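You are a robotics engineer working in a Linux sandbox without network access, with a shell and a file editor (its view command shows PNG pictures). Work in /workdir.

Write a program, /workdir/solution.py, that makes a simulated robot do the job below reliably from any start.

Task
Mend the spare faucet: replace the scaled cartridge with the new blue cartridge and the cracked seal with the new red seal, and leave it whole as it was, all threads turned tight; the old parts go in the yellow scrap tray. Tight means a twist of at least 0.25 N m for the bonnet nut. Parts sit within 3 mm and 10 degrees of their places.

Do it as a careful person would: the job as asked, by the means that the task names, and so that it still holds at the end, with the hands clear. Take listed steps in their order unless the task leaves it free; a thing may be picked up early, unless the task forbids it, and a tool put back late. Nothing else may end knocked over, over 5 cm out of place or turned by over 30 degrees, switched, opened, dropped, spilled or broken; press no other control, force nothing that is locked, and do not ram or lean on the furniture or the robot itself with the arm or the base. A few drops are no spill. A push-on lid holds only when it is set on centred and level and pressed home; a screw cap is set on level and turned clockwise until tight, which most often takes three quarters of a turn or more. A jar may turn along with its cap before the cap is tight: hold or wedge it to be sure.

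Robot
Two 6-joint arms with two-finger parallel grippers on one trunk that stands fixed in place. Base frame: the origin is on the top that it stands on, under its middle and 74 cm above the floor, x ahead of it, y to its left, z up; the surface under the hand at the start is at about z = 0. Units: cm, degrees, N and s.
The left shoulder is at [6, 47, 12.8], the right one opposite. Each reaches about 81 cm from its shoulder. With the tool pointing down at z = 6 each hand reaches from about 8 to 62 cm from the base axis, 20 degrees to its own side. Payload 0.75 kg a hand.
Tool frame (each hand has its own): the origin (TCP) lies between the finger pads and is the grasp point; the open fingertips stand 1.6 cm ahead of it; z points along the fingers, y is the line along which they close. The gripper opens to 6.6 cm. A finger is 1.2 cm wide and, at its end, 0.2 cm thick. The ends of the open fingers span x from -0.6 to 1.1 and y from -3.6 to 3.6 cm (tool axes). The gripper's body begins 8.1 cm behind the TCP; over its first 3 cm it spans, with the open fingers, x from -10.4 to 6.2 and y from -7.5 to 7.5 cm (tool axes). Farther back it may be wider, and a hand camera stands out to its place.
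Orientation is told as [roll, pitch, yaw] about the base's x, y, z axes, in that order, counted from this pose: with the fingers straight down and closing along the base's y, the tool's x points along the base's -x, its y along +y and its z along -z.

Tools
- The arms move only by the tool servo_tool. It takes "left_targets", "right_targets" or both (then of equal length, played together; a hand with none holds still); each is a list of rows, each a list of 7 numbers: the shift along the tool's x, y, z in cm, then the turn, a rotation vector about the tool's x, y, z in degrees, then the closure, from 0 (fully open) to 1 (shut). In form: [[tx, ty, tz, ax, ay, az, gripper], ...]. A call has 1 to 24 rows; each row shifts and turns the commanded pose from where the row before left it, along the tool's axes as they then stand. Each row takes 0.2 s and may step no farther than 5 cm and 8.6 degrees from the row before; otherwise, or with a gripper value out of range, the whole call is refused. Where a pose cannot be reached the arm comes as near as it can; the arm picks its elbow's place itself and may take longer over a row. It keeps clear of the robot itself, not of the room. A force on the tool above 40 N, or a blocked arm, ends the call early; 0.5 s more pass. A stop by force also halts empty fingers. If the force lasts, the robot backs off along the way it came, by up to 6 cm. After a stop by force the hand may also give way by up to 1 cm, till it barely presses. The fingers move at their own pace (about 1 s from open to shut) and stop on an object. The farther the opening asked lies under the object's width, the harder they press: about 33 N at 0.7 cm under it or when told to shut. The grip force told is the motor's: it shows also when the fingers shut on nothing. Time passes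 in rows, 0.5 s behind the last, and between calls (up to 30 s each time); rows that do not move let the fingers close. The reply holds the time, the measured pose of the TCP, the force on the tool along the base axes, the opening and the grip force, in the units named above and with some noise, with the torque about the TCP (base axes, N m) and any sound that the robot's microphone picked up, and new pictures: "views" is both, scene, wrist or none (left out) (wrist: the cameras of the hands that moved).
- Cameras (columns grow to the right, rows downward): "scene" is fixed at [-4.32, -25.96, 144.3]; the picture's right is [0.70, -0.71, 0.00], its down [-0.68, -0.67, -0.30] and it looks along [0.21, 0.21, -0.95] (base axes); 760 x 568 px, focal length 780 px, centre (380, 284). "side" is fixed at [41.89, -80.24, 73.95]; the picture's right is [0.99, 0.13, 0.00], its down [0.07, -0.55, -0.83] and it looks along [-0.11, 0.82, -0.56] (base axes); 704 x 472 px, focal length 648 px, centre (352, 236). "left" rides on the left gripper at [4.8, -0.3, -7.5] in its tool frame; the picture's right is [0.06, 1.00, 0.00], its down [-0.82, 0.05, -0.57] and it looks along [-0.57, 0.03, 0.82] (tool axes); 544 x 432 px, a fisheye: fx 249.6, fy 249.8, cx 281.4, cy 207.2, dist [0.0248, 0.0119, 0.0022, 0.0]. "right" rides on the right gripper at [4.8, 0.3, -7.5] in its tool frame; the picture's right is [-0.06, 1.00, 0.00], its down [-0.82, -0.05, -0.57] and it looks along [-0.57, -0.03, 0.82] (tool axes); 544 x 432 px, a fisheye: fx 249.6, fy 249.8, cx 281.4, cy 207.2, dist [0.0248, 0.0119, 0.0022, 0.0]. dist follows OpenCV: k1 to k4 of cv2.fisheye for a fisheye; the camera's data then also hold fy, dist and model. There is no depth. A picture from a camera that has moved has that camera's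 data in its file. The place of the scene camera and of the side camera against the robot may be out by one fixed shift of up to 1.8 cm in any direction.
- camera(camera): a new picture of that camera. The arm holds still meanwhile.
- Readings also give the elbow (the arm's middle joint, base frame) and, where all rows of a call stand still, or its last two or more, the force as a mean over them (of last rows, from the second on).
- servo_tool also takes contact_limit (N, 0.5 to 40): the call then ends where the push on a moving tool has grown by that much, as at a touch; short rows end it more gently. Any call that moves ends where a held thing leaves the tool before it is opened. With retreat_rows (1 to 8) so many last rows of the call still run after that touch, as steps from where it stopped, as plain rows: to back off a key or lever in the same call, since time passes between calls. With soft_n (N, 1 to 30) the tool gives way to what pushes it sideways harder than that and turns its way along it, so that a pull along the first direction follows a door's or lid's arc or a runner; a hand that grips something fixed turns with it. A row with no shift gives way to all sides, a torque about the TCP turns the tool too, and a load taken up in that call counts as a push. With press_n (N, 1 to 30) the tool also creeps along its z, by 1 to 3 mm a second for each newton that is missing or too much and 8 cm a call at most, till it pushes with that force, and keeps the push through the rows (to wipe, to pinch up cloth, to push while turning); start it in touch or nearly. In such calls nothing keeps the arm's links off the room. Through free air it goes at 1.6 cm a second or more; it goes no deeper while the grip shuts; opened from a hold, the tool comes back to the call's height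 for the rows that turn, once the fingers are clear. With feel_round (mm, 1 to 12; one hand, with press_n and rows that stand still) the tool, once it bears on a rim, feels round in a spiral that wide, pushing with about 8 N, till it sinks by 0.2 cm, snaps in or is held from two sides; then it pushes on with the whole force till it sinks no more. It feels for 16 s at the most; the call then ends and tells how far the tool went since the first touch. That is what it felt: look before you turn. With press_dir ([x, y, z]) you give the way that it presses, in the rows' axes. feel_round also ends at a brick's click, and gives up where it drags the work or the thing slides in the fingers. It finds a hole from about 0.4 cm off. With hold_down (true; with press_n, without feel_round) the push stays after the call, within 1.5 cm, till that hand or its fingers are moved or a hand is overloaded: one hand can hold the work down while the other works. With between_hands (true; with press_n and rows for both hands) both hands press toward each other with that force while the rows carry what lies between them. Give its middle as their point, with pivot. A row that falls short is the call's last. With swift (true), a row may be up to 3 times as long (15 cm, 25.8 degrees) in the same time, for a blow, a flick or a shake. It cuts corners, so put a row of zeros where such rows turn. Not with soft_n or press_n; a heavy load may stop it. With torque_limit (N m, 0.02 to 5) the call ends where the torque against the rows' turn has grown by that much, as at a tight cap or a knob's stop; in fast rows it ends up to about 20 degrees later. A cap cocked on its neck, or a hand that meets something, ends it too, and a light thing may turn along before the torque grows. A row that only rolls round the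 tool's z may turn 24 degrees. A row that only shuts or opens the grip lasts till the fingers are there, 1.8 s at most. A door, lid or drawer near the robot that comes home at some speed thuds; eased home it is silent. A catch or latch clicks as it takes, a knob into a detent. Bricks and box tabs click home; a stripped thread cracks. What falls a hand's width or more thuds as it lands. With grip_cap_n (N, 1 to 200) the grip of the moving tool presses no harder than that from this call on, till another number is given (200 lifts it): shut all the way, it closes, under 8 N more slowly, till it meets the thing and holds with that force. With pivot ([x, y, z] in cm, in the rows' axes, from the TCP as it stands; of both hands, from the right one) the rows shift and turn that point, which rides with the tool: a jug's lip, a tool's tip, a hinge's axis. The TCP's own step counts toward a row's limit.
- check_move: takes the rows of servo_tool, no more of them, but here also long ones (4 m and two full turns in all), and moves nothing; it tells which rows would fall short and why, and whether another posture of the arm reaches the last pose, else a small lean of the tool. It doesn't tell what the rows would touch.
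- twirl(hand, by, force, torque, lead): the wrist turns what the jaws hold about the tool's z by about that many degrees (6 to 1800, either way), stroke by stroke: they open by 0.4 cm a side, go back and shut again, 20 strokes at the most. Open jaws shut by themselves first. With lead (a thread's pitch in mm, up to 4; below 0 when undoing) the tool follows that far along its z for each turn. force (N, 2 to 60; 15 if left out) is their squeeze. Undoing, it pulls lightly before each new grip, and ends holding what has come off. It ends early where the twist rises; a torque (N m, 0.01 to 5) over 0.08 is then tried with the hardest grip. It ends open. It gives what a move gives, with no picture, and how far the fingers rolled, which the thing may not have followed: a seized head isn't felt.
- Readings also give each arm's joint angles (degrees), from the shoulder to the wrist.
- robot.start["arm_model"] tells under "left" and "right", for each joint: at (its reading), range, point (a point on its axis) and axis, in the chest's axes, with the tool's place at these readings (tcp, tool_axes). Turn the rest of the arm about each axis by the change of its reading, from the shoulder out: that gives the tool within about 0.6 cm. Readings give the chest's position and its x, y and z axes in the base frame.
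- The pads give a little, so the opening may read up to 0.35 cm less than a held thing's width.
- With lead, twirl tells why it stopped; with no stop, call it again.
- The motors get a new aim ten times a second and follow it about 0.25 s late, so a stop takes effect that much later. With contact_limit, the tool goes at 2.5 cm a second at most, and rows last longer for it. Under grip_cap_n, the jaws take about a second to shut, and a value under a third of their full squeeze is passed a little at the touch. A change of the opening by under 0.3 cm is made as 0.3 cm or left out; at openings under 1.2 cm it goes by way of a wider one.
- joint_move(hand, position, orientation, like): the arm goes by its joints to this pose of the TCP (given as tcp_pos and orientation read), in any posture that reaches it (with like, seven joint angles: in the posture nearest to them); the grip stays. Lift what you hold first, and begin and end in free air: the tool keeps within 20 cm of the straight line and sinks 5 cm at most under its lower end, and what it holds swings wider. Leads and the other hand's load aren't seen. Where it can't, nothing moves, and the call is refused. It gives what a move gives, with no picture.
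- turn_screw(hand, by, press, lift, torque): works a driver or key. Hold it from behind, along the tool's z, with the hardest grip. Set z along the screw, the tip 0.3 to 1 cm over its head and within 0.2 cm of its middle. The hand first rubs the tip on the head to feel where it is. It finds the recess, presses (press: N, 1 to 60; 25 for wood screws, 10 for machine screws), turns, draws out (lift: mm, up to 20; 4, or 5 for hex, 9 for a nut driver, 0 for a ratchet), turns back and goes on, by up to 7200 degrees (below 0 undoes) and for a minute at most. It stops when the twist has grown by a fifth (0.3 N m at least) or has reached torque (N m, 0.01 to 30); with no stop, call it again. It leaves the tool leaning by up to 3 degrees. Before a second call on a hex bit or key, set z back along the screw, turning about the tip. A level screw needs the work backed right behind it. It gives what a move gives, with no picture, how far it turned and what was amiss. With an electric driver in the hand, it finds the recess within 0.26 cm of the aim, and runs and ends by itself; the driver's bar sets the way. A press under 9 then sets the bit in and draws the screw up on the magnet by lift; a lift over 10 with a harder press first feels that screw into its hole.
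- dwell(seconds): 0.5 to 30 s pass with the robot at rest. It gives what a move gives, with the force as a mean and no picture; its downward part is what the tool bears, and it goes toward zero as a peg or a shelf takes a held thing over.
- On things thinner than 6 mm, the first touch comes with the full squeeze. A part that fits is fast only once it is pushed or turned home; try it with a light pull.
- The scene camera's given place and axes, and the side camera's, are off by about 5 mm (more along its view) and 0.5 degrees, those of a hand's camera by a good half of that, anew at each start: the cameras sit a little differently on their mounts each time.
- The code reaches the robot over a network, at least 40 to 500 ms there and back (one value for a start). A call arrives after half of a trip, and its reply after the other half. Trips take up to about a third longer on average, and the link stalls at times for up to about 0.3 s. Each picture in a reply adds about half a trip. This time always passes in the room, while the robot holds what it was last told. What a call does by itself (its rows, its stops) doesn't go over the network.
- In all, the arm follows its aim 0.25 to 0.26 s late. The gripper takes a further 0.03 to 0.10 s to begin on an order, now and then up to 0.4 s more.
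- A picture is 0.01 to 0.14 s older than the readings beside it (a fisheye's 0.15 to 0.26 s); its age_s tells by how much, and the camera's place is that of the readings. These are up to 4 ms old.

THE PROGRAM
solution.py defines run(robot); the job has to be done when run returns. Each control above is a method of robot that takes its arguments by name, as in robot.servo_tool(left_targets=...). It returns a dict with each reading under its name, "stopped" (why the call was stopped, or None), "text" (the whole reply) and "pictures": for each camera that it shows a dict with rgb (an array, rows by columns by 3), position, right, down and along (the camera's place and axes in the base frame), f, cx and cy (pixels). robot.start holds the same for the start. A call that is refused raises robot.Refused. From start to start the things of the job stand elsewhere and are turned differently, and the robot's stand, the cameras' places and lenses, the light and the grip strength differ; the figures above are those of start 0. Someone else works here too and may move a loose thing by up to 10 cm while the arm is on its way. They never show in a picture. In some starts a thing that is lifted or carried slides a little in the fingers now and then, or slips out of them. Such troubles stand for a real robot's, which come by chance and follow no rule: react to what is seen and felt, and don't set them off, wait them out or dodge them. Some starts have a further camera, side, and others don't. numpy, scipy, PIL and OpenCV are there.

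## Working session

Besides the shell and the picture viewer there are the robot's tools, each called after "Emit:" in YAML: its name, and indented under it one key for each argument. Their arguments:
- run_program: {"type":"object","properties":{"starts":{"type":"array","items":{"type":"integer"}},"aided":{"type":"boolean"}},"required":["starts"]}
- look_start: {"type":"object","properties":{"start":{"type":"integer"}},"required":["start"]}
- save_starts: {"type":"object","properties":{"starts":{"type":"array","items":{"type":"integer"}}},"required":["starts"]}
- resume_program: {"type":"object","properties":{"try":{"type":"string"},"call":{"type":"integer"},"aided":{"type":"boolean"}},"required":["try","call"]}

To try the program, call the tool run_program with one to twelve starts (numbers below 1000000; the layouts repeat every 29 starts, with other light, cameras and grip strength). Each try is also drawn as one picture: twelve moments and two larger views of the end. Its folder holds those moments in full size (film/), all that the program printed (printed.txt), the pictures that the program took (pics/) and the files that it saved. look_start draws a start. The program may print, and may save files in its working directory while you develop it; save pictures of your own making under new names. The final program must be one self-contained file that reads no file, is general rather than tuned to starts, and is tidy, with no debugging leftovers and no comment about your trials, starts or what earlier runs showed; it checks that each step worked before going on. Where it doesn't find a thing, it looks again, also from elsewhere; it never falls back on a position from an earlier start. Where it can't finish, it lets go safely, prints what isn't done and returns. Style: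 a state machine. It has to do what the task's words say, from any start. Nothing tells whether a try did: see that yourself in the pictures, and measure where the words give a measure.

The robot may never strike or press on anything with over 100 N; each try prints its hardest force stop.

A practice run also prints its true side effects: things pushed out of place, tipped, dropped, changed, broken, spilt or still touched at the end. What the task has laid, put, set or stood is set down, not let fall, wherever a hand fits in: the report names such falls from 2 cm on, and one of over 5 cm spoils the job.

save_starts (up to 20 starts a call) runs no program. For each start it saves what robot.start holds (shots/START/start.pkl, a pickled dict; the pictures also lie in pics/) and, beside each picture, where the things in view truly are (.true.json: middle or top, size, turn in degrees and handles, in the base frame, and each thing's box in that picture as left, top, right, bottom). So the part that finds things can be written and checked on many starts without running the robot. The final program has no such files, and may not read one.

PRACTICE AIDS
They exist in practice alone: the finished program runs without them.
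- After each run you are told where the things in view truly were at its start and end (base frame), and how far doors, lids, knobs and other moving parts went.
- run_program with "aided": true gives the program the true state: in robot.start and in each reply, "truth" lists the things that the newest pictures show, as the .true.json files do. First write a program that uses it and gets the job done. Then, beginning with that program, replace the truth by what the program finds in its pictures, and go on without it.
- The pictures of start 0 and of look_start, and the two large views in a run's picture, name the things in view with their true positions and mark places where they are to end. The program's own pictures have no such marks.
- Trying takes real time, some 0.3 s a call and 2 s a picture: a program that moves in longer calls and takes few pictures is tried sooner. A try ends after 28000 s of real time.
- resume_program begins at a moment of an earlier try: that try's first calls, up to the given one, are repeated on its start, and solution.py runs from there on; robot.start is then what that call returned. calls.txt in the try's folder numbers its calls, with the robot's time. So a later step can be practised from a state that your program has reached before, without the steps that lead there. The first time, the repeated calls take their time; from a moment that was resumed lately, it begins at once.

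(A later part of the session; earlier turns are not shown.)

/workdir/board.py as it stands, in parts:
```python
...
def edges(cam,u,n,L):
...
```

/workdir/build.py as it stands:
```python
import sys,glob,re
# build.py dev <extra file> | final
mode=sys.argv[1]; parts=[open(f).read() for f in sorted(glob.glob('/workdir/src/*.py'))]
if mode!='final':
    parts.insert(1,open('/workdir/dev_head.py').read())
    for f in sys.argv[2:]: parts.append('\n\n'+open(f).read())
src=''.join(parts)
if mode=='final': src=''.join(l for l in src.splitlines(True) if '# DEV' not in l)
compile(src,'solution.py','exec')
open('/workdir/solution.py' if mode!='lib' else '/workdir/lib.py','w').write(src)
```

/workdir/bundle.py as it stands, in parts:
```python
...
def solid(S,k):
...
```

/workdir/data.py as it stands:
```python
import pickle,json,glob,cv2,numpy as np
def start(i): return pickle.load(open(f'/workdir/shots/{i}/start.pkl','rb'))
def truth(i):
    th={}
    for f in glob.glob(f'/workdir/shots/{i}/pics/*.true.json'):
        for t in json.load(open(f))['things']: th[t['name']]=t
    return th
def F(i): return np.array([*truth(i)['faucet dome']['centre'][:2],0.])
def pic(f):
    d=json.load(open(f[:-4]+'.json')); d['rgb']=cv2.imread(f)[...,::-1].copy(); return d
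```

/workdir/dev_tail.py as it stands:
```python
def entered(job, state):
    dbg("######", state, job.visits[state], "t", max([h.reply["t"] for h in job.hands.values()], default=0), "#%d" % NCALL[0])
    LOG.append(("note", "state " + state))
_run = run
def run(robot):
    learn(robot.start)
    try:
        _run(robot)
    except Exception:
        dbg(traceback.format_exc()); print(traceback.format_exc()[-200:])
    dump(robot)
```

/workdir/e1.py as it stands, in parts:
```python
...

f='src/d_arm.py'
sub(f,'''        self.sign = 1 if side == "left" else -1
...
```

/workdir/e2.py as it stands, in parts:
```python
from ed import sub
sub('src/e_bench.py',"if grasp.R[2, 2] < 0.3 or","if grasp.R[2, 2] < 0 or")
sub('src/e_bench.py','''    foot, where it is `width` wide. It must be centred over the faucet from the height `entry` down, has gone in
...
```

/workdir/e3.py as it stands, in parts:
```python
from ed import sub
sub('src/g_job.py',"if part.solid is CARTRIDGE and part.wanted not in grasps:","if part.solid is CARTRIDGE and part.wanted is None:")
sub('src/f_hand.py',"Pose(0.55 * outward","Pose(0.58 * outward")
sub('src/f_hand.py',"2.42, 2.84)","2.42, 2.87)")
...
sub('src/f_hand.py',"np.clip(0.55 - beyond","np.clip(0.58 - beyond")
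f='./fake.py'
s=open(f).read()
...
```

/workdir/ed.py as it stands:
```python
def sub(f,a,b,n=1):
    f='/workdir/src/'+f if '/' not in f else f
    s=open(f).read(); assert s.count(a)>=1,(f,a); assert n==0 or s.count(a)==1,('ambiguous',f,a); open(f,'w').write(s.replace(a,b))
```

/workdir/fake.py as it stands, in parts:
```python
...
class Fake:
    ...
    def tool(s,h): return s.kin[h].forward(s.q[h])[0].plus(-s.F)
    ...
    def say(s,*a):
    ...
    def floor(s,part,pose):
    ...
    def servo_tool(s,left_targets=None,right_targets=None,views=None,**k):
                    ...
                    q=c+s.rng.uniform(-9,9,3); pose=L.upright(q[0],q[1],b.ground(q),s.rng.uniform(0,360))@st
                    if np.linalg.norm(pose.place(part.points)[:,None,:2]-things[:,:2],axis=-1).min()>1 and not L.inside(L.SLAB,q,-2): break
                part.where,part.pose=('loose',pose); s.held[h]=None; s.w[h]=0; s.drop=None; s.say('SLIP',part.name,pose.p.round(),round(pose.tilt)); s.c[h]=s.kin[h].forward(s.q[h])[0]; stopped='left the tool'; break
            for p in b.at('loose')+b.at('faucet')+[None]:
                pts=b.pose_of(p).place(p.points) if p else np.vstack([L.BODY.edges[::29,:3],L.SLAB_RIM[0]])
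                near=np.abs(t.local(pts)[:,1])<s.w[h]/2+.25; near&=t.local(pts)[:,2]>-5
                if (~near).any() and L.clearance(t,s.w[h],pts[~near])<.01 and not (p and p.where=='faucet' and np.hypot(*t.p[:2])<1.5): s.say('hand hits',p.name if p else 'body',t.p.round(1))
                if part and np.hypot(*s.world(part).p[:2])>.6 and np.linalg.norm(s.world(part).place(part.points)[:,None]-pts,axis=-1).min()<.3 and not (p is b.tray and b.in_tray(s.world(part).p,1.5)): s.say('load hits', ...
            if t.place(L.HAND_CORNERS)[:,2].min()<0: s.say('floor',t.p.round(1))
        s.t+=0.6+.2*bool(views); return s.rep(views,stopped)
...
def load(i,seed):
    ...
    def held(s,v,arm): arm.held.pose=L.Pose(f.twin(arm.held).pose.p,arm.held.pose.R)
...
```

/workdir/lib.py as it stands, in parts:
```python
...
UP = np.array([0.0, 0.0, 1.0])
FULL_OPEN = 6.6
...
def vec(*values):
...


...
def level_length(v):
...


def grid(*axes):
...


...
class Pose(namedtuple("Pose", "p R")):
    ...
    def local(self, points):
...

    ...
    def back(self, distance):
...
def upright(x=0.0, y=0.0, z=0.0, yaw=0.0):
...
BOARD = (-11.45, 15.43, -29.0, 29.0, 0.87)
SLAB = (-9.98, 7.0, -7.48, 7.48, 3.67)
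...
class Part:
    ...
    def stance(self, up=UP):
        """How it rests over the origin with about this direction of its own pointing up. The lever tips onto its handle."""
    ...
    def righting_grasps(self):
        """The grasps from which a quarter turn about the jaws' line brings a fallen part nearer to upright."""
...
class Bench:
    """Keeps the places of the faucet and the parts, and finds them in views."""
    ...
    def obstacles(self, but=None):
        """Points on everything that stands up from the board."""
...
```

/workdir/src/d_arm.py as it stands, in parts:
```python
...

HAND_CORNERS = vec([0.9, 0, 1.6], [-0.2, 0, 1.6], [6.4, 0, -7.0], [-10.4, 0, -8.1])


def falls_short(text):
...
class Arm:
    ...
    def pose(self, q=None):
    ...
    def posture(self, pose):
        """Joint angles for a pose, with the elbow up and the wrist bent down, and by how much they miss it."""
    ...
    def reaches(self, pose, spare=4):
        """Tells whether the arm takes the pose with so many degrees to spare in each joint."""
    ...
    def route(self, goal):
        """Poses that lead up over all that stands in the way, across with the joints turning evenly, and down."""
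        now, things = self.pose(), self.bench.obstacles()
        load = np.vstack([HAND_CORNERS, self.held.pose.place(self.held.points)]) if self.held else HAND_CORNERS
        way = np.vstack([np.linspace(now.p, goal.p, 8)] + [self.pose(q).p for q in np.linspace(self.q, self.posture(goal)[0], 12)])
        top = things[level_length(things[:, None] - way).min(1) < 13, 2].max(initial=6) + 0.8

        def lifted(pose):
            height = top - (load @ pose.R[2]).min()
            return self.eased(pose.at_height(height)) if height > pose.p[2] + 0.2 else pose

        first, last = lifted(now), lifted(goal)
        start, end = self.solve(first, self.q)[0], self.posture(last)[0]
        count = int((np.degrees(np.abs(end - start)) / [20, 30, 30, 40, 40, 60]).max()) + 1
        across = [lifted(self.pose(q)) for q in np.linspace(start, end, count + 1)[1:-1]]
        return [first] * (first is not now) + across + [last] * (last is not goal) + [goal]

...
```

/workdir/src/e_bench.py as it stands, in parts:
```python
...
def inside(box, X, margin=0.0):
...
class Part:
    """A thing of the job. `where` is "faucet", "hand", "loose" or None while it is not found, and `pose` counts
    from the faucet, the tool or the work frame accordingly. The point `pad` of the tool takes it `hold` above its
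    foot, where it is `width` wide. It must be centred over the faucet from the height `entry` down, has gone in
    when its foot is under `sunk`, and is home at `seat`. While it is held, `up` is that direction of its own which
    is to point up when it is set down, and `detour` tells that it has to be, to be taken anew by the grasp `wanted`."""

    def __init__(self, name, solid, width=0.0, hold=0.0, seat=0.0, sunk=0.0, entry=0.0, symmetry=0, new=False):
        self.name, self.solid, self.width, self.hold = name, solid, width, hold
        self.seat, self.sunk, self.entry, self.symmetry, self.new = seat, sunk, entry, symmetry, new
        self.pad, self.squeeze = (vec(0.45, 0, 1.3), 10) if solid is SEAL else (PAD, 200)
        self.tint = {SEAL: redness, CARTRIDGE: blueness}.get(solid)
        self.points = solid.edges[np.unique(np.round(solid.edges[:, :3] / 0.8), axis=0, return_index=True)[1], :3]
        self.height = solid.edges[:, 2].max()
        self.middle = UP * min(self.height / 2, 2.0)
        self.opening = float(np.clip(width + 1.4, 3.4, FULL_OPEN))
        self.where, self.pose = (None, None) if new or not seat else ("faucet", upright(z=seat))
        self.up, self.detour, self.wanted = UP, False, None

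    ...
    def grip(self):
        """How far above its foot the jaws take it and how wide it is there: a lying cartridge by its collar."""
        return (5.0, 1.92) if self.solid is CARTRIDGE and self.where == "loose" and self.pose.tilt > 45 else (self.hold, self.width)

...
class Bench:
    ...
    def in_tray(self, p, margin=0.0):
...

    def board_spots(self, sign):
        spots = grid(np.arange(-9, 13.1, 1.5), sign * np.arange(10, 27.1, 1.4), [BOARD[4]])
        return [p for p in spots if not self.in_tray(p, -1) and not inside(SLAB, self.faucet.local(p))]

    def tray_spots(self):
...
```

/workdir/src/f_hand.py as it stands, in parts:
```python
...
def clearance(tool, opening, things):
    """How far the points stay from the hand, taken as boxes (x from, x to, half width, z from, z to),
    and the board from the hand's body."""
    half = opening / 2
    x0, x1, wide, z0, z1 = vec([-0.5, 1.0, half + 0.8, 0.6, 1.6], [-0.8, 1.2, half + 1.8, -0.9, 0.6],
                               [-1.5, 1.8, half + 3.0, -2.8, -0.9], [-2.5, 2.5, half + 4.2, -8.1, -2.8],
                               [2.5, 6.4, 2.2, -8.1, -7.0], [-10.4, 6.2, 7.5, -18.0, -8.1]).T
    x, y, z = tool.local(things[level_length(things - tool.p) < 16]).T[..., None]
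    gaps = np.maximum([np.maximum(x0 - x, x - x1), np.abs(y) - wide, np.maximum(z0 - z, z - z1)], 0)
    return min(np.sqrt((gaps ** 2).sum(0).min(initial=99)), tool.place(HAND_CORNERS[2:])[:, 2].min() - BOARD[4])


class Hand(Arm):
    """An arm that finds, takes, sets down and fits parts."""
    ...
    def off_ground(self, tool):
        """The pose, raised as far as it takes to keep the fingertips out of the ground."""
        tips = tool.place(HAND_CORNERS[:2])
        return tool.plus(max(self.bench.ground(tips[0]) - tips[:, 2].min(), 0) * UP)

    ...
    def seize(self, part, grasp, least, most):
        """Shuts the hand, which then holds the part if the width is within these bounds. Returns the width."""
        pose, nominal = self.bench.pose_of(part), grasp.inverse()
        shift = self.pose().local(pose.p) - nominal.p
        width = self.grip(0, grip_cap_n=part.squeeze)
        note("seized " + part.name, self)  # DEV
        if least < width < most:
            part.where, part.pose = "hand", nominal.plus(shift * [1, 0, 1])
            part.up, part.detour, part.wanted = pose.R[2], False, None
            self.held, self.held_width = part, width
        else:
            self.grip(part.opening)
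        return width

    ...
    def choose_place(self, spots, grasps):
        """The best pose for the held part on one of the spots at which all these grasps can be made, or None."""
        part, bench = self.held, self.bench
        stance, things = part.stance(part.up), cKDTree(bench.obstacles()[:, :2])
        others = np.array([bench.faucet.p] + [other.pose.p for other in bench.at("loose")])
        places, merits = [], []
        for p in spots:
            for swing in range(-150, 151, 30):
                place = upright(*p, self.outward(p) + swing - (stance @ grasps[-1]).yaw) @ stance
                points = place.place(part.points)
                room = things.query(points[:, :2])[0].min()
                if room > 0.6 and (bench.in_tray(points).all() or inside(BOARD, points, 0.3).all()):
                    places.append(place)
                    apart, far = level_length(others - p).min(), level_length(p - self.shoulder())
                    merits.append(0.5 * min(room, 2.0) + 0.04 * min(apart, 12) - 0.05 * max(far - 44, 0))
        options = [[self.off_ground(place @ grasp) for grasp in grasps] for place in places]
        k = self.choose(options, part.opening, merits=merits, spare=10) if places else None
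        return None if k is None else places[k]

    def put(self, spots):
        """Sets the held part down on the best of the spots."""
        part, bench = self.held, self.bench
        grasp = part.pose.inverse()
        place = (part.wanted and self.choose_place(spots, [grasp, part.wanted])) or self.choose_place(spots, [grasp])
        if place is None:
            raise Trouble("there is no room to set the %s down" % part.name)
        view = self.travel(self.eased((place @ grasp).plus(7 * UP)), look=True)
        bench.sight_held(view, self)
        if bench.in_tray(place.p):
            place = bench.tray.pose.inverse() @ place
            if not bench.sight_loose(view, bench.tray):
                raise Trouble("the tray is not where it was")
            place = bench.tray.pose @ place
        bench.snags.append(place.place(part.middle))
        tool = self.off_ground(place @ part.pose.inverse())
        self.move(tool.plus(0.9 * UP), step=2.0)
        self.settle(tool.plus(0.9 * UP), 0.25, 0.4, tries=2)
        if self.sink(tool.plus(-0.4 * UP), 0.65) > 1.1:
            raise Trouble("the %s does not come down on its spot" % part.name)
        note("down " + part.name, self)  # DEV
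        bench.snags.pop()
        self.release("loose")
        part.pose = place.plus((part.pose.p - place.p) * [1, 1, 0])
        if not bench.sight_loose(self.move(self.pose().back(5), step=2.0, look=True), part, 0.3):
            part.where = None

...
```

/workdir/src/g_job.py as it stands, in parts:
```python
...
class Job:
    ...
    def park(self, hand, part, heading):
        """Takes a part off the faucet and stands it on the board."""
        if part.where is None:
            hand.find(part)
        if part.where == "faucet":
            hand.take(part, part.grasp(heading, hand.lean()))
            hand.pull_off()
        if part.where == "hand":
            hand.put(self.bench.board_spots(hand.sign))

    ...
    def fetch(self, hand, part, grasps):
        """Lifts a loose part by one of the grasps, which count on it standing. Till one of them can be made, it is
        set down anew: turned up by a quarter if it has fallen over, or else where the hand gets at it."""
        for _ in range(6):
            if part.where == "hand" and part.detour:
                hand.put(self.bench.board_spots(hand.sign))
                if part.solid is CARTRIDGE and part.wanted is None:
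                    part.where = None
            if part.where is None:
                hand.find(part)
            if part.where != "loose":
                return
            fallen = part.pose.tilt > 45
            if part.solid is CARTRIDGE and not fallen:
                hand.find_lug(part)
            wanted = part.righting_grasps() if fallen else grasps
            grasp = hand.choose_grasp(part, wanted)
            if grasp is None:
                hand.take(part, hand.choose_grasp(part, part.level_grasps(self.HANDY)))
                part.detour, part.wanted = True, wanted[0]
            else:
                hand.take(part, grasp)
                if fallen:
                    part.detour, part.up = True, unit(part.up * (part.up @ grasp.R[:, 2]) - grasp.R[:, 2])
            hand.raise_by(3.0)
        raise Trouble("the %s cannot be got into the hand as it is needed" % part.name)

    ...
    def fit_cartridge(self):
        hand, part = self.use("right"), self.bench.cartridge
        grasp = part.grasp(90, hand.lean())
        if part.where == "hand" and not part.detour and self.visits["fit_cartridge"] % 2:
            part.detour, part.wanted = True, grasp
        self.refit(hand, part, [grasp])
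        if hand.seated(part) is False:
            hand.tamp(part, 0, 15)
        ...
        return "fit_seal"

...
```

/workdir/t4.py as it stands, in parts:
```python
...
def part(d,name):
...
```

```bash
cd /workdir && grep -A14 "###### fit_cartridge 1" /tmp/fake_4.txt | cut -c1-200; grep -E "chose" /tmp/fake_0.txt | head -30 | tr '\n' ';'
```

```text
###### fit_cartridge 1 t 171.8 #8
== find new cartridge t 3.0 #8 r [-10.53 -47.    26.01] h0 l0 w 6.6 F [0.6, 1.3, 0.6] -0.03
  check [-16.35 -25.6   18.25] fine
  chose 0 of 45 room 9.9 twist 0
  check [-17.49 -23.     1.94] fine
  chose 9 of 10 room 1.5 twist 54
  settle [0.01 0.   0.01] [ 0.   -0.01 -0.  ]
== seized new cartridge t 184.4 #10 r [-17.5  -23.     1.94] h0 l30 w 2.8 F [0.6, 1.3, 0.6] -0.03
TROUBLE fit_cartridge the new cartridge was missed
###### fit_cartridge 2 t 186.2 #10
== find new cartridge t 186.2 #10 r [-15.5 -23.    5.4] h0 l30 w 3.4 F [0.6, 1.3, 0.6] -0.03
  check [-16.35 -25.6   18.25] fine
  chose 0 of 45 room 9.9 twist 0
  check [-17.49 -23.     2.05] fine
  chose 9 of 10 room 1.6 twist 54
  chose 0 of 45 room 9.9 twist 0;  chose 230 of 463 room 1.5 twist 41;  chose 27 of 78 room 2.8 twist 0;  chose 157 of 176 room 1.6 twist 68;  chose 0 of 45 room 9.9 twist 0;  chose 313 of 440 room 0.7 twist 0;  chose 0 of 45 room 9.9 twist 0;  chose 5 of 117 room 3.6 twist 0;  chose 0 of 45 room 9.9 twist 0;  chose 0 of 8 room 9.9 twist 107;  chose 18 of 20 room 7.0 twist 1;  chose 777 of 2071 room 4.4 twist 49;  chose 0 of 8 room 7.4 twist 39;  chose 0 of 1 room 4.4 twist 41;  chose 0 of 45 room 7.5 twist 0;  chose 3 of 24 room 4.3 twist 12;  chose 7 of 24 room 1.2 twist 105;  chose 21 of 24 room 2.6 twist 10;  chose 0 of 1 room 1.6 twist 41;  chose 0 of 45 room 5.4 twist 0;  chose 0 of 45 room 5.7 twist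 0;
```

```bash
cd /workdir && cat > e4.py <<'E'
from ed import sub
f='src/e_bench.py'
sub(f,"self.opening = float(np.clip(width + 1.4, 3.4, FULL_OPEN))","self.opening = min(2 * level_length(solid.edges[:, :3][solid.edges[:, 2] < 1]).max() + 1.4, FULL_OPEN)")
sub(f,"a lying cartridge by its collar.","a lying cartridge by its body.")
sub(f,"return (5.0, 1.92) if","return (2.3, 3.05) if")
E
python3 e4.py && python3 build.py dev dev_tail.py && python3 build.py lib && time OMP_NUM_THREADS=1 python3 fake.py $(seq 0 28) | cut -c1-330
```

```text
@@ 0 t 436 calls 235 pics 89 cpu 6 | -5,12h-76 -8,25h-28 10,10h-94 10,21h-23 6,17h-30 -2,-26h-251 | OK | 
@@ 1 t 424 calls 225 pics 84 cpu 5 | -4,12h-91 -7,25h-53 0,25h-12 8,20h-11 10,24h-34 | OK | 
@@ 2 t 422 calls 225 pics 83 cpu 5 | 12,-24h23 -8,-18h48 0,-25h0 8,20h-12 6,24h-39 | OK | 
@@ 3 t 417 calls 224 pics 84 cpu 5 | -5,12h-81 -8,25h-38 0,21h-6 9,19h-31 6,24h-27 | OK | 
@@ 4 t 460 calls 248 pics 95 cpu 6 | -5,12h-81 -8,25h-38 0,21h-6 9,19h-31 6,24h-27 3,-21h14 -9,-25h53 | OK | 
@@ 5 t 411 calls 223 pics 83 cpu 5 | -5,12h-85 -8,25h-45 0,24h-8 9,20h-35 6,17h-41 | OK | 
@@ 6 t 413 calls 222 pics 83 cpu 5 | -5,12h-83 -8,25h-36 12,10h-97 9,22h33 10,17h-30 | OK | 
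@@ 7 t 415 calls 223 pics 84 cpu 5 | -5,12h-81 -8,25h-38 0,21h-6 9,19h-31 6,24h-27 | OK | 
@@ 8 t 464 calls 249 pics 95 cpu 6 | -4,12h-91 -8,25h-53 0,25h-12 8,20h-11 10,24h-34 12,-21h6 7,-25h36 | OK | 
@@ 9 t 440 calls 238 pics 89 cpu 6 | -4,12h-91 -7,25h-53 0,25h-12 8,20h-11 10,24h-34 12,-21h-234 | OK | 
@@ 10 t 421 calls 225 pics 83 cpu 5 | -4,12h-91 -8,25h-53 0,25h-12 8,20h-11 10,24h-34 | OK | 
@@ 11 t 426 calls 226 pics 84 cpu 5 | -4,12h-91 -8,25h-53 0,25h-12 8,20h-11 10,24h-34 | OK | 
@@ 12 t 420 calls 223 pics 84 cpu 5 | -5,12h-83 -8,25h-35 12,10h-97 9,22h33 10,17h-30 | OK | 
@@ 13 t 438 calls 237 pics 88 cpu 6 | 7,-17h34 -4,-14h49 12,-25h22 8,20h-12 6,24h-39 -9,-26h-262 | OK | 
@@ 14 t 412 calls 222 pics 83 cpu 5 | -5,12h-81 -8,25h-38 0,21h-6 9,19h-31 6,24h-27 | OK | 
@@ 15 t 445 calls 237 pics 90 cpu 5 | -5,12h-76 -8,25h-28 10,10h-94 10,21h-23 6,17h-30 -7,-19h-28 | OK | 
@@ 16 t 413 calls 223 pics 83 cpu 4 | -4,12h-91 -8,25h-53 0,25h-12 8,20h-11 10,24h-34 | OK | 
@@ 17 t 420 calls 225 pics 83 cpu 5 | -4,12h-91 -8,25h-53 0,25h-12 8,20h-11 10,24h-34 | OK | 
@@ 18 t 460 calls 249 pics 95 cpu 6 | -4,12h-86 -7,25h-45 0,24h-8 9,20h-35 6,17h-41 9,-24h1 1,-24h38 | OK | 
@@ 19 t 421 calls 225 pics 83 cpu 5 | -4,12h-91 -7,25h-53 0,25h-12 8,20h-11 10,24h-34 | OK | 
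@@ 20 t 413 calls 223 pics 83 cpu 4 | -4,12h-91 -7,25h-53 0,25h-12 8,20h-11 10,24h-34 | OK | 
@@ 21 t 415 calls 224 pics 83 cpu 5 | 7,-17h34 -5,-14h49 12,-25h22 8,20h-12 6,24h-39 | OK | 
@@ 22 t 438 calls 236 pics 89 cpu 5 | -5,12h-91 -8,25h-53 0,25h-12 8,20h-11 10,24h-34 -8,-26h-248 | OK | 
@@ 23 t 414 calls 223 pics 83 cpu 5 | 12,-20h23 2,-14h37 -0,-25h22 10,20h-14 6,24h-43 | OK | 
@@ 24 t 421 calls 225 pics 83 cpu 4 | -4,12h-91 -7,25h-53 0,25h-12 8,20h-11 10,24h-34 | OK | 
@@ 25 t 411 calls 223 pics 83 cpu 4 | -5,12h-81 -8,25h-38 0,21h-6 9,19h-31 6,24h-27 | OK | 
@@ 26 t 436 calls 235 pics 89 cpu 5 | -4,12h-91 -8,25h-53 0,25h-12 8,20h-11 10,24h-34 -8,-27h-5 | OK | 
@@ 27 t 413 calls 223 pics 83 cpu 4 | -4,12h-91 -7,25h-53 0,25h-12 8,20h-11 10,24h-34 | OK | 
@@ 28 t 425 calls 226 pics 84 cpu 5 | -4,12h-91 -8,25h-53 0,25h-12 8,20h-11 10,24h-34 | OK | 
real	1m15.600s
user	2m24.771s
sys	0m0.500s
```

```bash
cd /workdir && time OMP_NUM_THREADS=1 python3 fake.py 3:1010 3:1021 3:1022 2:1022 8:1021 3:1091 3:1092 2:1092 0:1092 13:1091 3:1100 2:1100 3:1111 2:1111 3:1121 8:1121 8:1131 3:1130 3:1142 3:1141 2:1142 5:1152 | cut -c1-520
```

```text
@@ 3:1010 t 469 calls 249 pics 97 cpu 6 | -8,20h-76 0,25h0 9,19h-31 6,24h-27 -6,-14h-30 -6,19h-106 | take the lever off: the lever slipped from the hand / OK | ['SLIP lever [-5. 13.  1.] 11']
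@@ 3:1021 t 347 calls 182 pics 74 cpu 4 | -5,12h-81 -7,25h-38 9,19h-31 6,24h-27 | ome on: the left hand cannot get at the dome / put the dome on: the left hand cannot get at the dome / put the dome on: the left hand cannot get at the dome / put the dome on: the left hand cannot get at the dome / put the dome on: the left hand cannot get at the dome / Not done: put the dome on; put the lever on; check the work | ['SLIP dome [-12.  11.   4.] 90']
@@ 3:1022 t 462 calls 248 pics 95 cpu 6 | -5,12h-81 -7,25h-38 9,19h-31 6,24h-27 -7,25h-68 -8,26h-68 | take the dome off: the dome slipped from the hand / OK | ['SLIP dome [-10.  12.   5.] 180']
@@ 2:1022 t 473 calls 257 pics 99 cpu 7 | 12,-24h23 0,-23h34 8,20h-12 6,24h-39 0,-22h34 3,-16h9 1,-17h11 | take the dome off: the dome slipped from the hand / OK | ['SLIP dome [-10. -14.   5.] 180', 'hand hits dome [  4.2 -17.6   8.4]', 'hand hits dome [  3.8 -18.2   8.4]', 'hand hits dome [  3.4 -18.8   8.5]', 'hand hits dome [  3.1 -18.9   8.7]']
@@ 8:1021 t 487 calls 260 pics 102 cpu 7 | -4,12h-91 0,25h-12 8,20h-11 10,24h-34 12,-21h6 7,-25h36 -7,23h63 | take the dome off: the dome slipped from the hand / OK | ['SLIP dome [-10.  16.   4.] 90']
@@ 3:1091 t 1015 calls 691 pics 271 cpu 30 | -5,12h-81 -8,25h-38 9,19h-31 6,24h-27 -6,-14h-30 -2,21h-7 -1,21h-7 -1,21h-7 -1,21h-7 -1,21h-7 -1,21h-7 -1,21h-7 -1,21h-7 -1,21h-7 -1,21h-7 -1,21h-7 -1,21h-7 -1,21h-7 -1,21h-7 -1,21h-7 -1,21h-7 -1,21h-7 -1,21h-7 -1,21h-7 -1,21h-7 -1,21h-7 -1,21h-7 -1,21h-7 -1,21h-7 -1,21h-7 -1,21h-7 -1,21h-7 -1,21h-7 -1,21h-7 -1,21h-7 -1,21h-7 -1,21h-7 -1,21h-7 -1,21h-7 -1,21h-7 -1,21h-7 -1,21h-7 -1,21h-7 -1,21h-7 -1,21h-7 -1,21h-7 -1,21h-7 | eded / put the nut on: the bonnet nut cannot b
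@@ 3:1092 t 936 calls 633 pics 264 cpu 24 | -5,12h-81 -8,25h-38 9,19h-31 6,24h-27 -1,21h-7 -1,21h-7 -1,21h-7 -1,21h-7 -1,21h-7 -1,21h-7 -1,21h-7 -1,21h-7 -1,21h-7 -1,21h-7 -1,21h-7 -1,21h-7 -1,21h-7 -1,21h-7 -1,21h-7 -1,21h-7 -1,21h-7 -1,21h-7 -1,21h-7 -1,21h-7 -1,21h-7 -1,21h-7 -1,21h-7 -1,21h-7 -1,21h-7 -1,21h-7 -1,21h-7 -1,21h-7 -1,21h-7 -1,21h-7 -1,21h-7 -1,21h-7 -1,21h-7 -1,21h-7 -1,21h-7 -1,21h-7 -1,21h-7 -1,21h-7 -1,21h-7 -1,21h-7 -1,21h-7 -1,21h-7 | eded / put the nut on: the bonnet nut cannot be got into t
@@ 2:1092 t 514 calls 275 pics 104 cpu 8 | 12,-24h23 -8,-18h48 8,20h-12 6,24h-39 4,-21h-252 3,-12h-255 5,-12h-77 2,-17h9 | take the nut off: the bonnet nut slipped from the hand / OK | ['SLIP bonnet nut [ -2. -13.   4.] 180']
@@ 0:1092 t 948 calls 633 pics 264 cpu 27 | -5,12h-76 -8,25h-28 10,21h-23 6,17h-30 -2,18h55 -1,25h6 -1,20h-2 -1,20h-2 -1,20h-2 -1,20h-2 -1,20h-2 -1,20h-2 -1,20h-2 -1,20h-2 -1,20h-2 -1,20h-2 -1,20h-2 -1,20h-2 -1,20h-2 -1,20h-2 -1,20h-2 -1,20h-2 -1,20h-2 -1,20h-2 -1,20h-2 -1,20h-2 -1,20h-2 -1,20h-2 -1,20h-2 -1,20h-2 -1,20h-2 -1,20h-2 -1,20h-2 -1,20h-2 -1,20h-2 -1,20h-2 -1,20h-2 -1,20h-2 -1,20h-2 -1,20h-2 -1,20h-2 -1,20h-2 -1,20h-2 -1,20h-2 -1,20h-2 -1,20h-2 | eded / put the nut on: the bonnet nut cannot be got into t
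@@ 13:1091 t 456 calls 245 pics 93 cpu 6 | 7,-17h34 -4,-14h49 8,20h-12 6,24h-39 3,-27h55 8,-25h-5 | take the nut off: the bonnet nut slipped from the hand / OK | ['SLIP bonnet nut [ 10. -10.   3.] 90']
@@ 3:1100 t 428 calls 230 pics 88 cpu 4 | -5,12h-81 -8,25h-38 0,21h-6 9,20h-30 6,24h-27 | scrap the cracked seal: the cracked seal slipped from the hand / OK | ['SLIP cracked seal [ 2. 11.  1.] 0']
@@ 2:1100 t 432 calls 230 pics 87 cpu 5 | 12,-24h23 -8,-18h48 0,-25h0 7,20h-12 6,24h-39 | scrap the cracked seal: the cracked seal slipped from the hand / OK | ['SLIP cracked seal [ 3. 11.  1.] 0']
@@ 3:1111 t 180 calls 98 pics 42 cpu 2 | -5,12h-81 -8,25h-38 0,21h-6 9,19h-31 | artridge / scrap the scaled cartridge: the left hand cannot get at the scaled cartridge / scrap the scaled cartridge: the left hand cannot get at the scaled cartridge / Not done: scrap the scaled cartridge; fit the new cartridge; fit the new seal; put the nut on; tighten the nut; put the dome on; put the lever on; check the work | ['SLIP scaled cartridge [10.  3.  2.] 90']
@@ 2:1111 t 182 calls 99 pics 42 cpu 3 | 12,-24h23 -8,-18h48 0,-25h0 8,20h-12 | artridge / scrap the scaled cartridge: the left hand cannot get at the scaled cartridge / scrap the scaled cartridge: the left hand cannot get at the scaled cartridge / Not done: scrap the scaled cartridge; fit the new cartridge; fit the new seal; put the nut on; tighten the nut; put the dome on; put the lever on; check the work | ['SLIP scaled cartridge [ 0. 14.  2.] 90']
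@@ 3:1121 t 479 calls 259 pics 101 cpu 6 | -5,12h-81 -8,25h-38 0,21h-6 9,19h-31 6,24h-27 -5,-16h86 -9,-25h53 | fit the new cartridge: the new cartridge slipped from the hand / OK | ['SLIP new cartridge [  8. -12.   2.] 90']
@@ 8:1121 t 477 calls 257 pics 99 cpu 6 | -4,12h-91 -8,25h-53 0,25h-12 8,20h-11 10,24h-34 12,-21h6 7,-25h36 | fit the new cartridge: the new cartridge slipped from the hand / OK | ['SLIP new cartridge [-11. -18.   2.] 90']
@@ 8:1131 t 488 calls 259 pics 100 cpu 6 | -4,12h-91 -8,25h-53 0,25h-12 8,20h-11 10,24h-34 12,-21h6 12,-21h6 | fit the new cartridge: the new cartridge slipped from the hand / OK | ['SLIP new cartridge [  5. -15.   2.] 90']
@@ 3:1130 t 500 calls 264 pics 105 cpu 7 | -5,12h-81 -8,25h-38 0,21h-6 9,19h-31 6,24h-27 -6,-14h-30 -6,-14h-30 | fit the new cartridge: the new cartridge slipped from the hand / OK | ['SLIP new cartridge [-10. -11.   1.] 0']
@@ 3:1142 t 280 calls 152 pics 61 cpu 4 | -5,12h-81 -8,25h-38 0,21h-6 9,19h-31 6,24h-27 | on: there is no room to set the bonnet nut down / put the nut on: there is no room to set the bonnet nut down / put the nut on: there is no room to set the bonnet nut down / while letting go: there is no room to set the bonnet nut down / Not done: put the nut on; tighten the nut; put the dome on; put the lever on; check the work | ['SLIP bonnet nut [-1. 20.  4.] 180']
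@@ 3:1141 t 455 calls 246 pics 96 cpu 5 | -5,12h-81 -8,25h-38 0,21h-6 9,19h-31 6,24h-27 -9,-27h-7 | fit the new seal: the new seal slipped from the hand / OK | ['SLIP new seal [-13. -22.   0.] 0']
@@ 2:1142 t 517 calls 276 pics 105 cpu 7 | 12,-24h23 -8,-18h48 0,-25h0 8,20h-12 6,24h-39 6,-15h68 3,-12h-75 2,-17h9 | put the nut on: the bonnet nut slipped from the hand / OK | ['SLIP bonnet nut [ -7. -30.   3.] 180']
@@ 5:1152 t 416 calls 224 pics 84 cpu 4 | -5,12h-85 -8,25h-45 0,24h-8 9,20h-35 6,17h-41 | OK | 
real	1m33.992s
user	3m5.407s
sys	0m0.274s
```

```bash
cd /workdir && cat > t13.py <<'E'
import data, numpy as np, collections
np.set_printoptions(precision=1, suppress=True, linewidth=200)
D=collections.defaultdict(list)
for i in range(29):
    T=data.truth(i); F=data.F(i)
    for n,t in T.items():
        if "centre" in t: D[n].append(np.r_[np.array(t["centre"])-F, t.get("size",[0,0,0]), np.array(t["centre"])[:2]])
for n,v in D.items():
    v=np.array(v); print(n,len(v),"rel",v[:,:3].min(0),v[:,:3].max(0),"size",v[0,3:6],"abs",v[:,6:].min(0),v[:,6:].max(0))
E
python3 t13.py
```

```text
new blue cartridge 29 rel [-21.  -36.1   1.4] [  8.  -10.9   4.7] size [3.  3.3 7.5] abs [  8.5 -41.1] [41.7 -1.7]
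new red seal 29 rel [ -4.  -24.    1.9] [ -4.  -24.    1.9] size [2.9 2.9 0.4] abs [ 25.5 -34. ] [ 30.5 -14. ]
faucet dome 29 rel [ 0.  0. 12.] [ 0.  0. 12.] size [5.2 5.2 4.2] abs [ 29.5 -10. ] [34.5 10. ]
spare faucet lever 29 rel [-3.2  0.  15.8] [-3.1  0.  15.8] size [3.  9.3 2.4] abs [ 26.3 -10. ] [31.4 10. ]
blue t-shirt 4 rel [ -1.2 -60.6   3.2] [ -1.2 -60.6   3.2] size [0. 0. 0.] abs [ 28.3 -50.6] [ 33.3 -50.6]
spare faucet body 29 rel [-1.5  0.   6.1] [-1.5  0.   6.1] size [15.  17.  10.4] abs [ 28. -10.] [33. 10.]
faucet parts board 29 rel [2.  0.  1.2] [2.  0.  1.2] size [58.  27.   2.3] abs [ 31.5 -10. ] [36.5 10. ]
yellow scrap tray 27 rel [ 8.  20.5  2.2] [ 8.  20.5  2.2] size [13.  10.   2.5] abs [37.5 15.5] [42.5 30.5]
faucet leaflet 29 rel [26.8 -2.2 13.3] [30.1  3.9 13.3] size [42.  19.3 26.5] abs [56.6 -7.4] [64.6 11. ]
dental floss pack 25 rel [ 6.  42.   1.2] [ 6.  42.   1.2] size [8.5 5.2 2.4] abs [35.5 32. ] [40.5 52. ]
scaled cartridge 5 rel [ 0.2  0.  12.2] [ 0.2  0.  12.2] size [3.  3.3 7.5] abs [ 29.7 -10. ] [34.7 10. ]
```

View /workdir/start0/pics/000_scene.png

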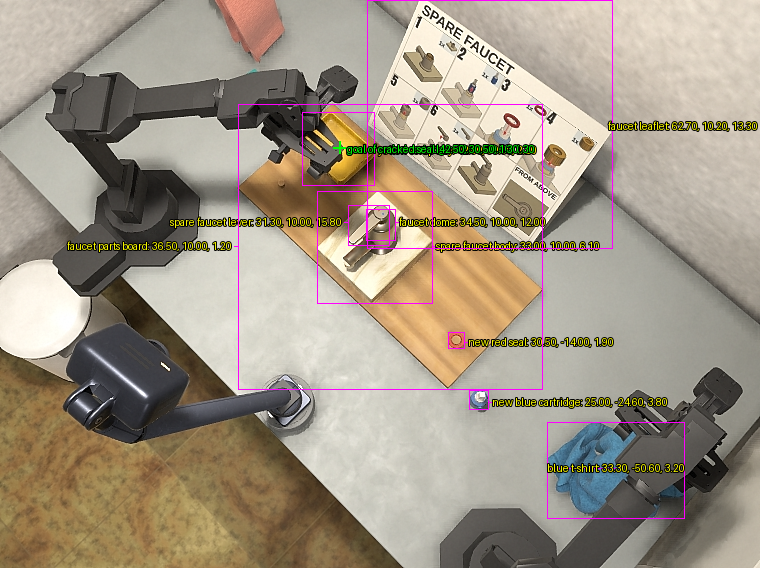

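```bash
cd /workdir && cat > e5.py <<'E'
from ed import sub
f='src/e_bench.py'
sub(f,'''    def board_spots(self, sign):
        spots = grid(np.arange(-9, 13.1, 1.5), sign * np.arange(10, 27.1, 1.4), [BOARD[4]])
        return [p for p in spots if not self.in_tray(p, -1) and not inside(SLAB, self.faucet.local(p))]
''','''    def side_spots(self, sign):
        """Places on one side of the faucet: on the board, and on the table in front of it."""
        spots = grid(np.arange(-9, 13.1, 1.5), sign * np.arange(10, 27.1, 1.4), [BOARD[4]])
        spots = [p for p in spots if not self.in_tray(p, -1) and not inside(SLAB, self.faucet.local(p))]
        return spots + list(grid([-16, -19], sign * np.arange(10, 29, 3), [0]))
''')
sub(f,"to be taken anew by the grasp `wanted`.","to be taken anew by a grasp in `wanted`.")
sub(f,"self.up, self.detour, self.wanted = UP, False, None","self.up, self.detour, self.wanted = UP, False, []")
sub('src/g_job.py',"board_spots","side_spots",0)
sub('src/g_job.py',"part.wanted is None:","not part.wanted:")
sub('src/g_job.py',"True, wanted[0]","True, wanted[:2]")
sub('src/g_job.py',"part.detour, part.wanted = True, grasp","part.detour, part.wanted = True, [grasp]")
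f='src/f_hand.py'
sub(f,"pose.R[2], False, None","pose.R[2], False, []")
sub(f,'''        place = (part.wanted and self.choose_place(spots, [grasp, part.wanted])) or self.choose_place(spots, [grasp])
''','''        plans = [[grasp, wanted] for wanted in part.wanted] + [[grasp]]
        place = next(filter(None, (self.choose_place(spots, grasps) for grasps in plans)), None)
''')
sub(f,"if room > 0.6 and (bench.in_tray(points).all() or inside(BOARD, points, 0.3).all()):",
      "on_table = not inside(BOARD, points, -0.6).any()\n                if room > 0.6 and (bench.in_tray(points).all() if bench.in_tray(p) else on_table or inside(BOARD, points, 0.3).all()):")
sub(f,"- 0.05 * max(far - 44, 0))","- 0.05 * max(far - 44, 0) - 2 * on_table)")
sub(f,'''    and the board from the hand's body."""''','''    and how far its body stays from the board and from the leaflet that leans behind that."""''')
sub(f,"    return min(np.sqrt((gaps ** 2).sum(0).min(initial=99)), tool.place(HAND_CORNERS[2:])[:, 2].min() - BOARD[4])",
'''    floor, wall = tool.place(HAND_CORNERS[2:])[:, 2] - BOARD[4], BOARD[1] + 3 - tool.place(HAND_BODY) @ vec(1, 0, -0.35)
    return min(np.sqrt((gaps ** 2).sum(0).min(initial=99)), floor.min(), wall.min())''')
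sub('src/d_arm.py',"[-10.4, 0, -8.1])\n","[-10.4, 0, -8.1])\nHAND_BODY = grid([-10.4, 6.2], [-7.5, 7.5], [-8.1, -20])\n")
sub('./fake.py',"if t.place(L.HAND_CORNERS)[:,2].min()<0:","if (t.place(L.HAND_BODY)@[1,0,-.35]).max()>19.5: s.say('leaflet',t.p.round(1),(t.place(L.HAND_BODY)@[1,0,-.35]).max())\n            if t.place(L.HAND_CORNERS)[:,2].min()<-.1:")
E
python3 e5.py && python3 build.py dev dev_tail.py && python3 build.py lib && time OMP_NUM_THREADS=1 python3 fake.py 0 2 4 8 13 15 23 26 3:1021 3:1091 3:1092 0:1092 3:1142 2:1022 3:1111 | cut -c1-400
```

```text
@@ 0 t 436 calls 235 pics 89 cpu 6 | -5,12h-76 -8,25h-28 10,10h-94 10,21h-23 6,17h-30 -2,-26h-251 | OK | 
@@ 2 t 422 calls 225 pics 83 cpu 5 | 12,-24h23 -8,-18h48 0,-25h0 8,20h-12 6,24h-39 | OK | 
@@ 4 t 461 calls 248 pics 95 cpu 6 | -5,12h-81 -8,25h-38 0,21h-6 9,19h-31 6,24h-27 4,-22h-258 -9,-25h53 | OK | 
@@ 8 t 465 calls 249 pics 95 cpu 6 | -4,12h-91 -8,25h-53 0,25h-12 8,20h-11 10,24h-34 9,-22h-263 1,-23h44 | OK | 
@@ 13 t 438 calls 237 pics 88 cpu 6 | 7,-17h34 -4,-14h49 12,-25h22 8,20h-12 6,24h-39 -9,-26h-262 | OK | 
@@ 15 t 445 calls 237 pics 90 cpu 6 | -5,12h-76 -8,25h-28 10,10h-94 10,21h-23 6,17h-30 -7,-19h-28 | OK | 
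@@ 23 t 414 calls 223 pics 83 cpu 5 | 12,-20h23 2,-14h37 -0,-25h22 10,20h-14 6,24h-43 | OK | 
@@ 26 t 436 calls 235 pics 89 cpu 6 | -4,12h-91 -8,25h-53 0,25h-12 8,20h-11 10,24h-34 -8,-27h-5 | OK | 
@@ 3:1021 t 347 calls 182 pics 74 cpu 4 | -5,12h-81 -7,25h-38 9,19h-31 6,24h-27 | ome on: the left hand cannot get at the dome / put the dome on: the left hand cannot get at the dome / put the dome on: the left hand cannot get at the dome / put the dome on: the left hand cannot get at the dome / put the dome on: the left hand cannot get at the dome / Not done: put the dome on; put the lever on; ch
@@ 3:1091 t 492 calls 263 pics 102 cpu 7 | -5,12h-81 -8,25h-38 9,19h-31 6,24h-27 -6,-14h-30 -19,28h-115 -19,10h-103 | take the nut off: the bonnet nut slipped from the hand / OK | ['SLIP bonnet nut [4. 9. 3.] 90']
@@ 3:1092 t 936 calls 633 pics 264 cpu 51 | -5,12h-81 -8,25h-38 9,19h-31 6,24h-27 -1,21h-7 -1,21h-7 -1,21h-7 -1,21h-7 -1,21h-7 -1,21h-7 -1,21h-7 -1,21h-7 -1,21h-7 -1,21h-7 -1,21h-7 -1,21h-7 -1,21h-7 -1,21h-7 -1,21h-7 -1,21h-7 -1,21h-7 -1,21h-7 -1,21h-7 -1,21h-7 -1,21h-7 -1,21h-7 -1,21h-7 -1,21h-7 -1,21h-7 -1,21h-7 -1,21h-7 -1,21h-7 -1,21h-7 -1,21h-7 -1,21h-7 -1,21h-7 -1,21h-7 -1,21h-7 -1,21h-7 -1,
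@@ 0:1092 t 1115 calls 706 pics 285 cpu 53 | -5,12h-76 -8,25h-28 10,21h-23 6,17h-30 0,25h-22 0,23h3 0,23h3 0,23h3 0,23h3 0,23h3 0,23h3 0,23h3 0,23h3 0,23h3 0,23h3 0,23h3 0,23h3 0,23h3 0,23h3 0,23h3 0,23h3 0,23h3 0,23h3 0,23h3 0,23h3 0,23h3 0,23h3 0,23h3 0,23h3 0,23h3 0,23h3 0,23h3 0,23h3 0,23h3 0,23h3 0,23h3 0,23h3 0,23h3 0,23h3 0,23h3 0,23h3 -2,18h55 1,25h7 -19,10h-100 |  put the nut on: the bonn
@@ 3:1142 t 501 calls 271 pics 104 cpu 7 | -5,12h-81 -8,25h-38 0,21h-6 9,19h-31 6,24h-27 -19,10h-103 -16,28h71 -19,10h-103 | put the nut on: the bonnet nut slipped from the hand / OK | ['SLIP bonnet nut [-1. 20.  4.] 180']
@@ 2:1022 t 473 calls 257 pics 99 cpu 7 | 12,-24h23 0,-23h34 8,20h-12 6,24h-39 0,-22h34 2,-17h9 -1,-17h12 | take the dome off: the dome slipped from the hand / OK | ['SLIP dome [-10. -14.   5.] 180', 'hand hits dome [  2.3 -19.    8.4]', 'hand hits dome [  1.8 -19.6   8.4]', 'hand hits dome [  1.4 -20.2   8.4]', 'hand hits dome [  1.1 -20.3   8.6]']
@@ 3:1111 t 180 calls 98 pics 42 cpu 2 | -5,12h-81 -8,25h-38 0,21h-6 9,19h-31 | artridge / scrap the scaled cartridge: the left hand cannot get at the scaled cartridge / scrap the scaled cartridge: the left hand cannot get at the scaled cartridge / Not done: scrap the scaled cartridge; fit the new cartridge; fit the new seal; put the nut on; tighten the nut; put the dome on; put the lever on; chec
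real	1m31.868s
user	2m58.536s
sys	0m0.343s
```

```bash
cd /workdir && grep -A32 "###### nut_on 1" /tmp/fake_3:1092.txt | cut -c1-150; grep -A3 -B3 "hand hits" /tmp/fake_2:1022.txt | head -12 | cut -c1-150
```

```text
###### nut_on 1 t 232.0 #16
  check [ 0.13 19.23  2.92] fine
  chose 26 of 120 room 1.5 twist 39
  settle [ 0. -0.  0.] [-0.01  0.01 -0.  ]
== seized bonnet nut t 242.0 #17 l [ 0.13 19.23  2.92] h0 l0 w 4.48 F [0.7, -0.4, 0.7] 0.0
  check [-1.2  21.16  2.92] fine
  chose 31 of 365 room 1.3 twist 30
  settle [-0.   -0.01  0.  ] [-0.01  0.   -0.  ]
  sink [-0.   -0.01 -0.  ]
  sink [-0.   -0.01 -0.4 ]
== down bonnet nut t 250.8 #18 l [-1.2  21.17  2.92] h-7 l0 w 4.48 F [0.7, -0.4, 0.7] 0.0
  check [-1.2  21.17  2.92] fine
  chose 26 of 120 room 1.3 twist 30
  settle [ 0. -0.  0.] [-0.01  0.   -0.  ]
== seized bonnet nut t 258.8 #19 l [-1.2  21.17  2.92] h-7 l0 w 4.48 F [0.7, -0.4, 0.7] 0.0
  check [-1.2  21.16  2.92] fine
  chose 31 of 365 room 1.3 twist 30
  settle [-0.   -0.01  0.  ] [-0.01  0.   -0.01]
  sink [-0.   -0.01  0.  ]
  sink [-0.   -0.01 -0.4 ]
== down bonnet nut t 267.4 #20 l [-1.2  21.17  2.92] h-7 l0 w 4.48 F [0.7, -0.4, 0.7] 0.0
  check [-1.2  21.17  2.92] fine
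  chose 26 of 120 room 1.3 twist 30
  settle [ 0. -0.  0.] [-0.01  0.   -0.01]
== seized bonnet nut t 275.4 #21 l [-1.2  21.17  2.92] h-7 l0 w 4.48 F [0.7, -0.4, 0.7] 0.0
  check [-1.2  21.16  2.92] fine
  chose 31 of 365 room 1.3 twist 30
  settle [-0.   -0.01  0.  ] [-0.01  0.   -0.01]
  sink [-0.   -0.01  0.  ]
  sink [-0.   -0.01 -0.4 ]
== down bonnet nut t 284.0 #22 l [-1.2  21.17  2.92] h-7 l0 w 4.48 F [0.7, -0.4, 0.7] 0.0
  check [-1.2  21.17  2.92] fine
  chose 26 of 120 room 1.3 twist 30
== down dome t 367.2 #20 r [  1.65 -16.97   4.07] h9 l30 w 5.220000000000001 F [-0.4, 0.4, 0.9] 0.0
  check [  0.56 -17.16   4.24] fine
  chose 0 of 2 room 2.5 twist 49
!!! hand hits dome [  2.3 -19.    8.4]
!!! hand hits dome [  1.8 -19.6   8.4]
!!! hand hits dome [  1.4 -20.2   8.4]
!!! hand hits dome [  1.1 -20.3   8.6]
!!! hand hits dome [  0.8 -20.5   8.8]
!!! hand hits dome [  0.5 -20.6   9. ]
  settle [-0. -0. -0.] [-0. -0.  0.]
== seized dome t 378.0 #21 r [  0.57 -17.15   4.24] h9 l51 w 5.220000000000001 F [-0.4, 0.4, 0.9] 0.0
  check [ -0.79 -16.84   3.81] fine
```

```bash
cd /workdir && cat > e6.py <<'E'
from ed import sub
f='src/d_arm.py'
sub(f,"HAND_CORNERS = vec([0.9, 0, 1.6], [-0.2, 0, 1.6], [6.4, 0, -7.0], [-10.4, 0, -8.1])\n",
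"""FINGERTIPS = grid([-0.2, 0.9], [-4.0, 4.0], [1.6])
HAND_CORNERS = vec([0.5, -6.0, -0.9], [0.5, 6.0, -0.9], [6.4, 0, -7.0], [-10.4, 0, -8.1])
""")
sub(f,"load = np.vstack([HAND_CORNERS, self.held.pose.place(self.held.points)]) if self.held else HAND_CORNERS",
"load = np.vstack([FINGERTIPS, HAND_CORNERS] + ([self.held.pose.place(self.held.points)] if self.held else []))")
f='src/f_hand.py'
sub(f,"tool.place(HAND_CORNERS[2:])","tool.place(HAND_CORNERS)")
sub(f,'''        tips = tool.place(HAND_CORNERS[:2])
''','''        tips = tool.place(FINGERTIPS * [1, 0, 1])
''')
sub('src/g_job.py',"True, wanted[:2]","True, wanted[::len(wanted) // 6 + 1]")
sub('./fake.py',"if t.place(L.HAND_CORNERS)[:,2].min()<-.1:","if t.place(np.vstack([L.HAND_CORNERS,L.FINGERTIPS*[1,.5,1]]))[:,2].min()<-.1:")
E
python3 e6.py && python3 build.py dev dev_tail.py && python3 build.py lib && cat > t14.py <<'E'
import fake, numpy as np
L,f=fake.load(3,None); b=L.Bench(); h=L.Hand(f,"left",L.upright(*f.F),b)
p=b.nut; p.where="loose"; p.pose=L.upright(-19,16,0)@p.stance(-L.UP)
for g in p.righting_grasps()[::3]:
    t=p.pose@g; q,m=h.posture(t); print(t.p.round(1),round(t.yaw),round(180-t.tilt),np.degrees(q).round(),round(m,2),round(L.clearance(t,5.9,b.obstacles(p)),2),h.reaches(t,10),h.reaches(t.back(5),10))
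E
python3 t14.py
```

```text
[-19.4  16.    2. ] 0 52 [104.  13. 139. -59.  63. 149.] 0.0 0.38 False False
[-19.3  15.7   2. ] 45 52 [ 93.  25. 115. -32.  84. 154.] 0.0 0.38 False False
[-19.   15.6   2. ] 90 52 [ 77.  33. 100. -10.  98. 171.] 0.0 0.38 False False
[-18.7  15.7   2. ] -225 52 [  61.   32.  101.   12.   97. -169.] 0.0 0.09 False False
[-18.6  16.    2. ] -180 52 [  45.   24.  117.   34.   82. -153.] 0.0 0.38 True True
[-18.7  16.3   2. ] -135 52 [  35.   12.  141.   62.   61. -149.] 0.0 0.38 True True
[-19.   16.4   2. ] -90 52 [  46.   -2.  165.  123.   41. -162.] 0.0 0.38 False False
[-19.3  16.3   2. ] -45 52 [  98.   -1.  163. -113.   43.  159.] 0.0 0.38 False False
[-18.3  16.    1.7] 0 38 [ 49.  17. 121.  29.  71.  32.] 0.0 0.81 True True
[-18.5  16.5   1.7] 45 38 [ 42.   4. 141.  53.  51.  46.] 0.0 0.81 True True
[-19.   16.7   1.7] 90 38 [ 54.  -9. 159.  95.  21.  54.] 0.0 0.81 True True
[-19.5  16.5   1.7] -225 38 [ 89.  -8. 158. -88.  25. -55.] 0.0 0.81 False False
[-19.7  16.    1.7] -180 38 [ 98.   6. 139. -50.  53. -45.] 0.0 0.81 False False
[-19.5  15.5   1.7] -135 38 [ 90.  18. 119. -27.  73. -30.] 0.0 0.81 False False
[-19.   15.3   1.7] -90 38 [ 76.  25. 107.  -8.  85. -10.] 0.0 0.81 False False
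[-18.5  15.5   1.7] -45 38 [ 62.  24. 108.  10.  84.  12.] 0.0 0.0 True True
```

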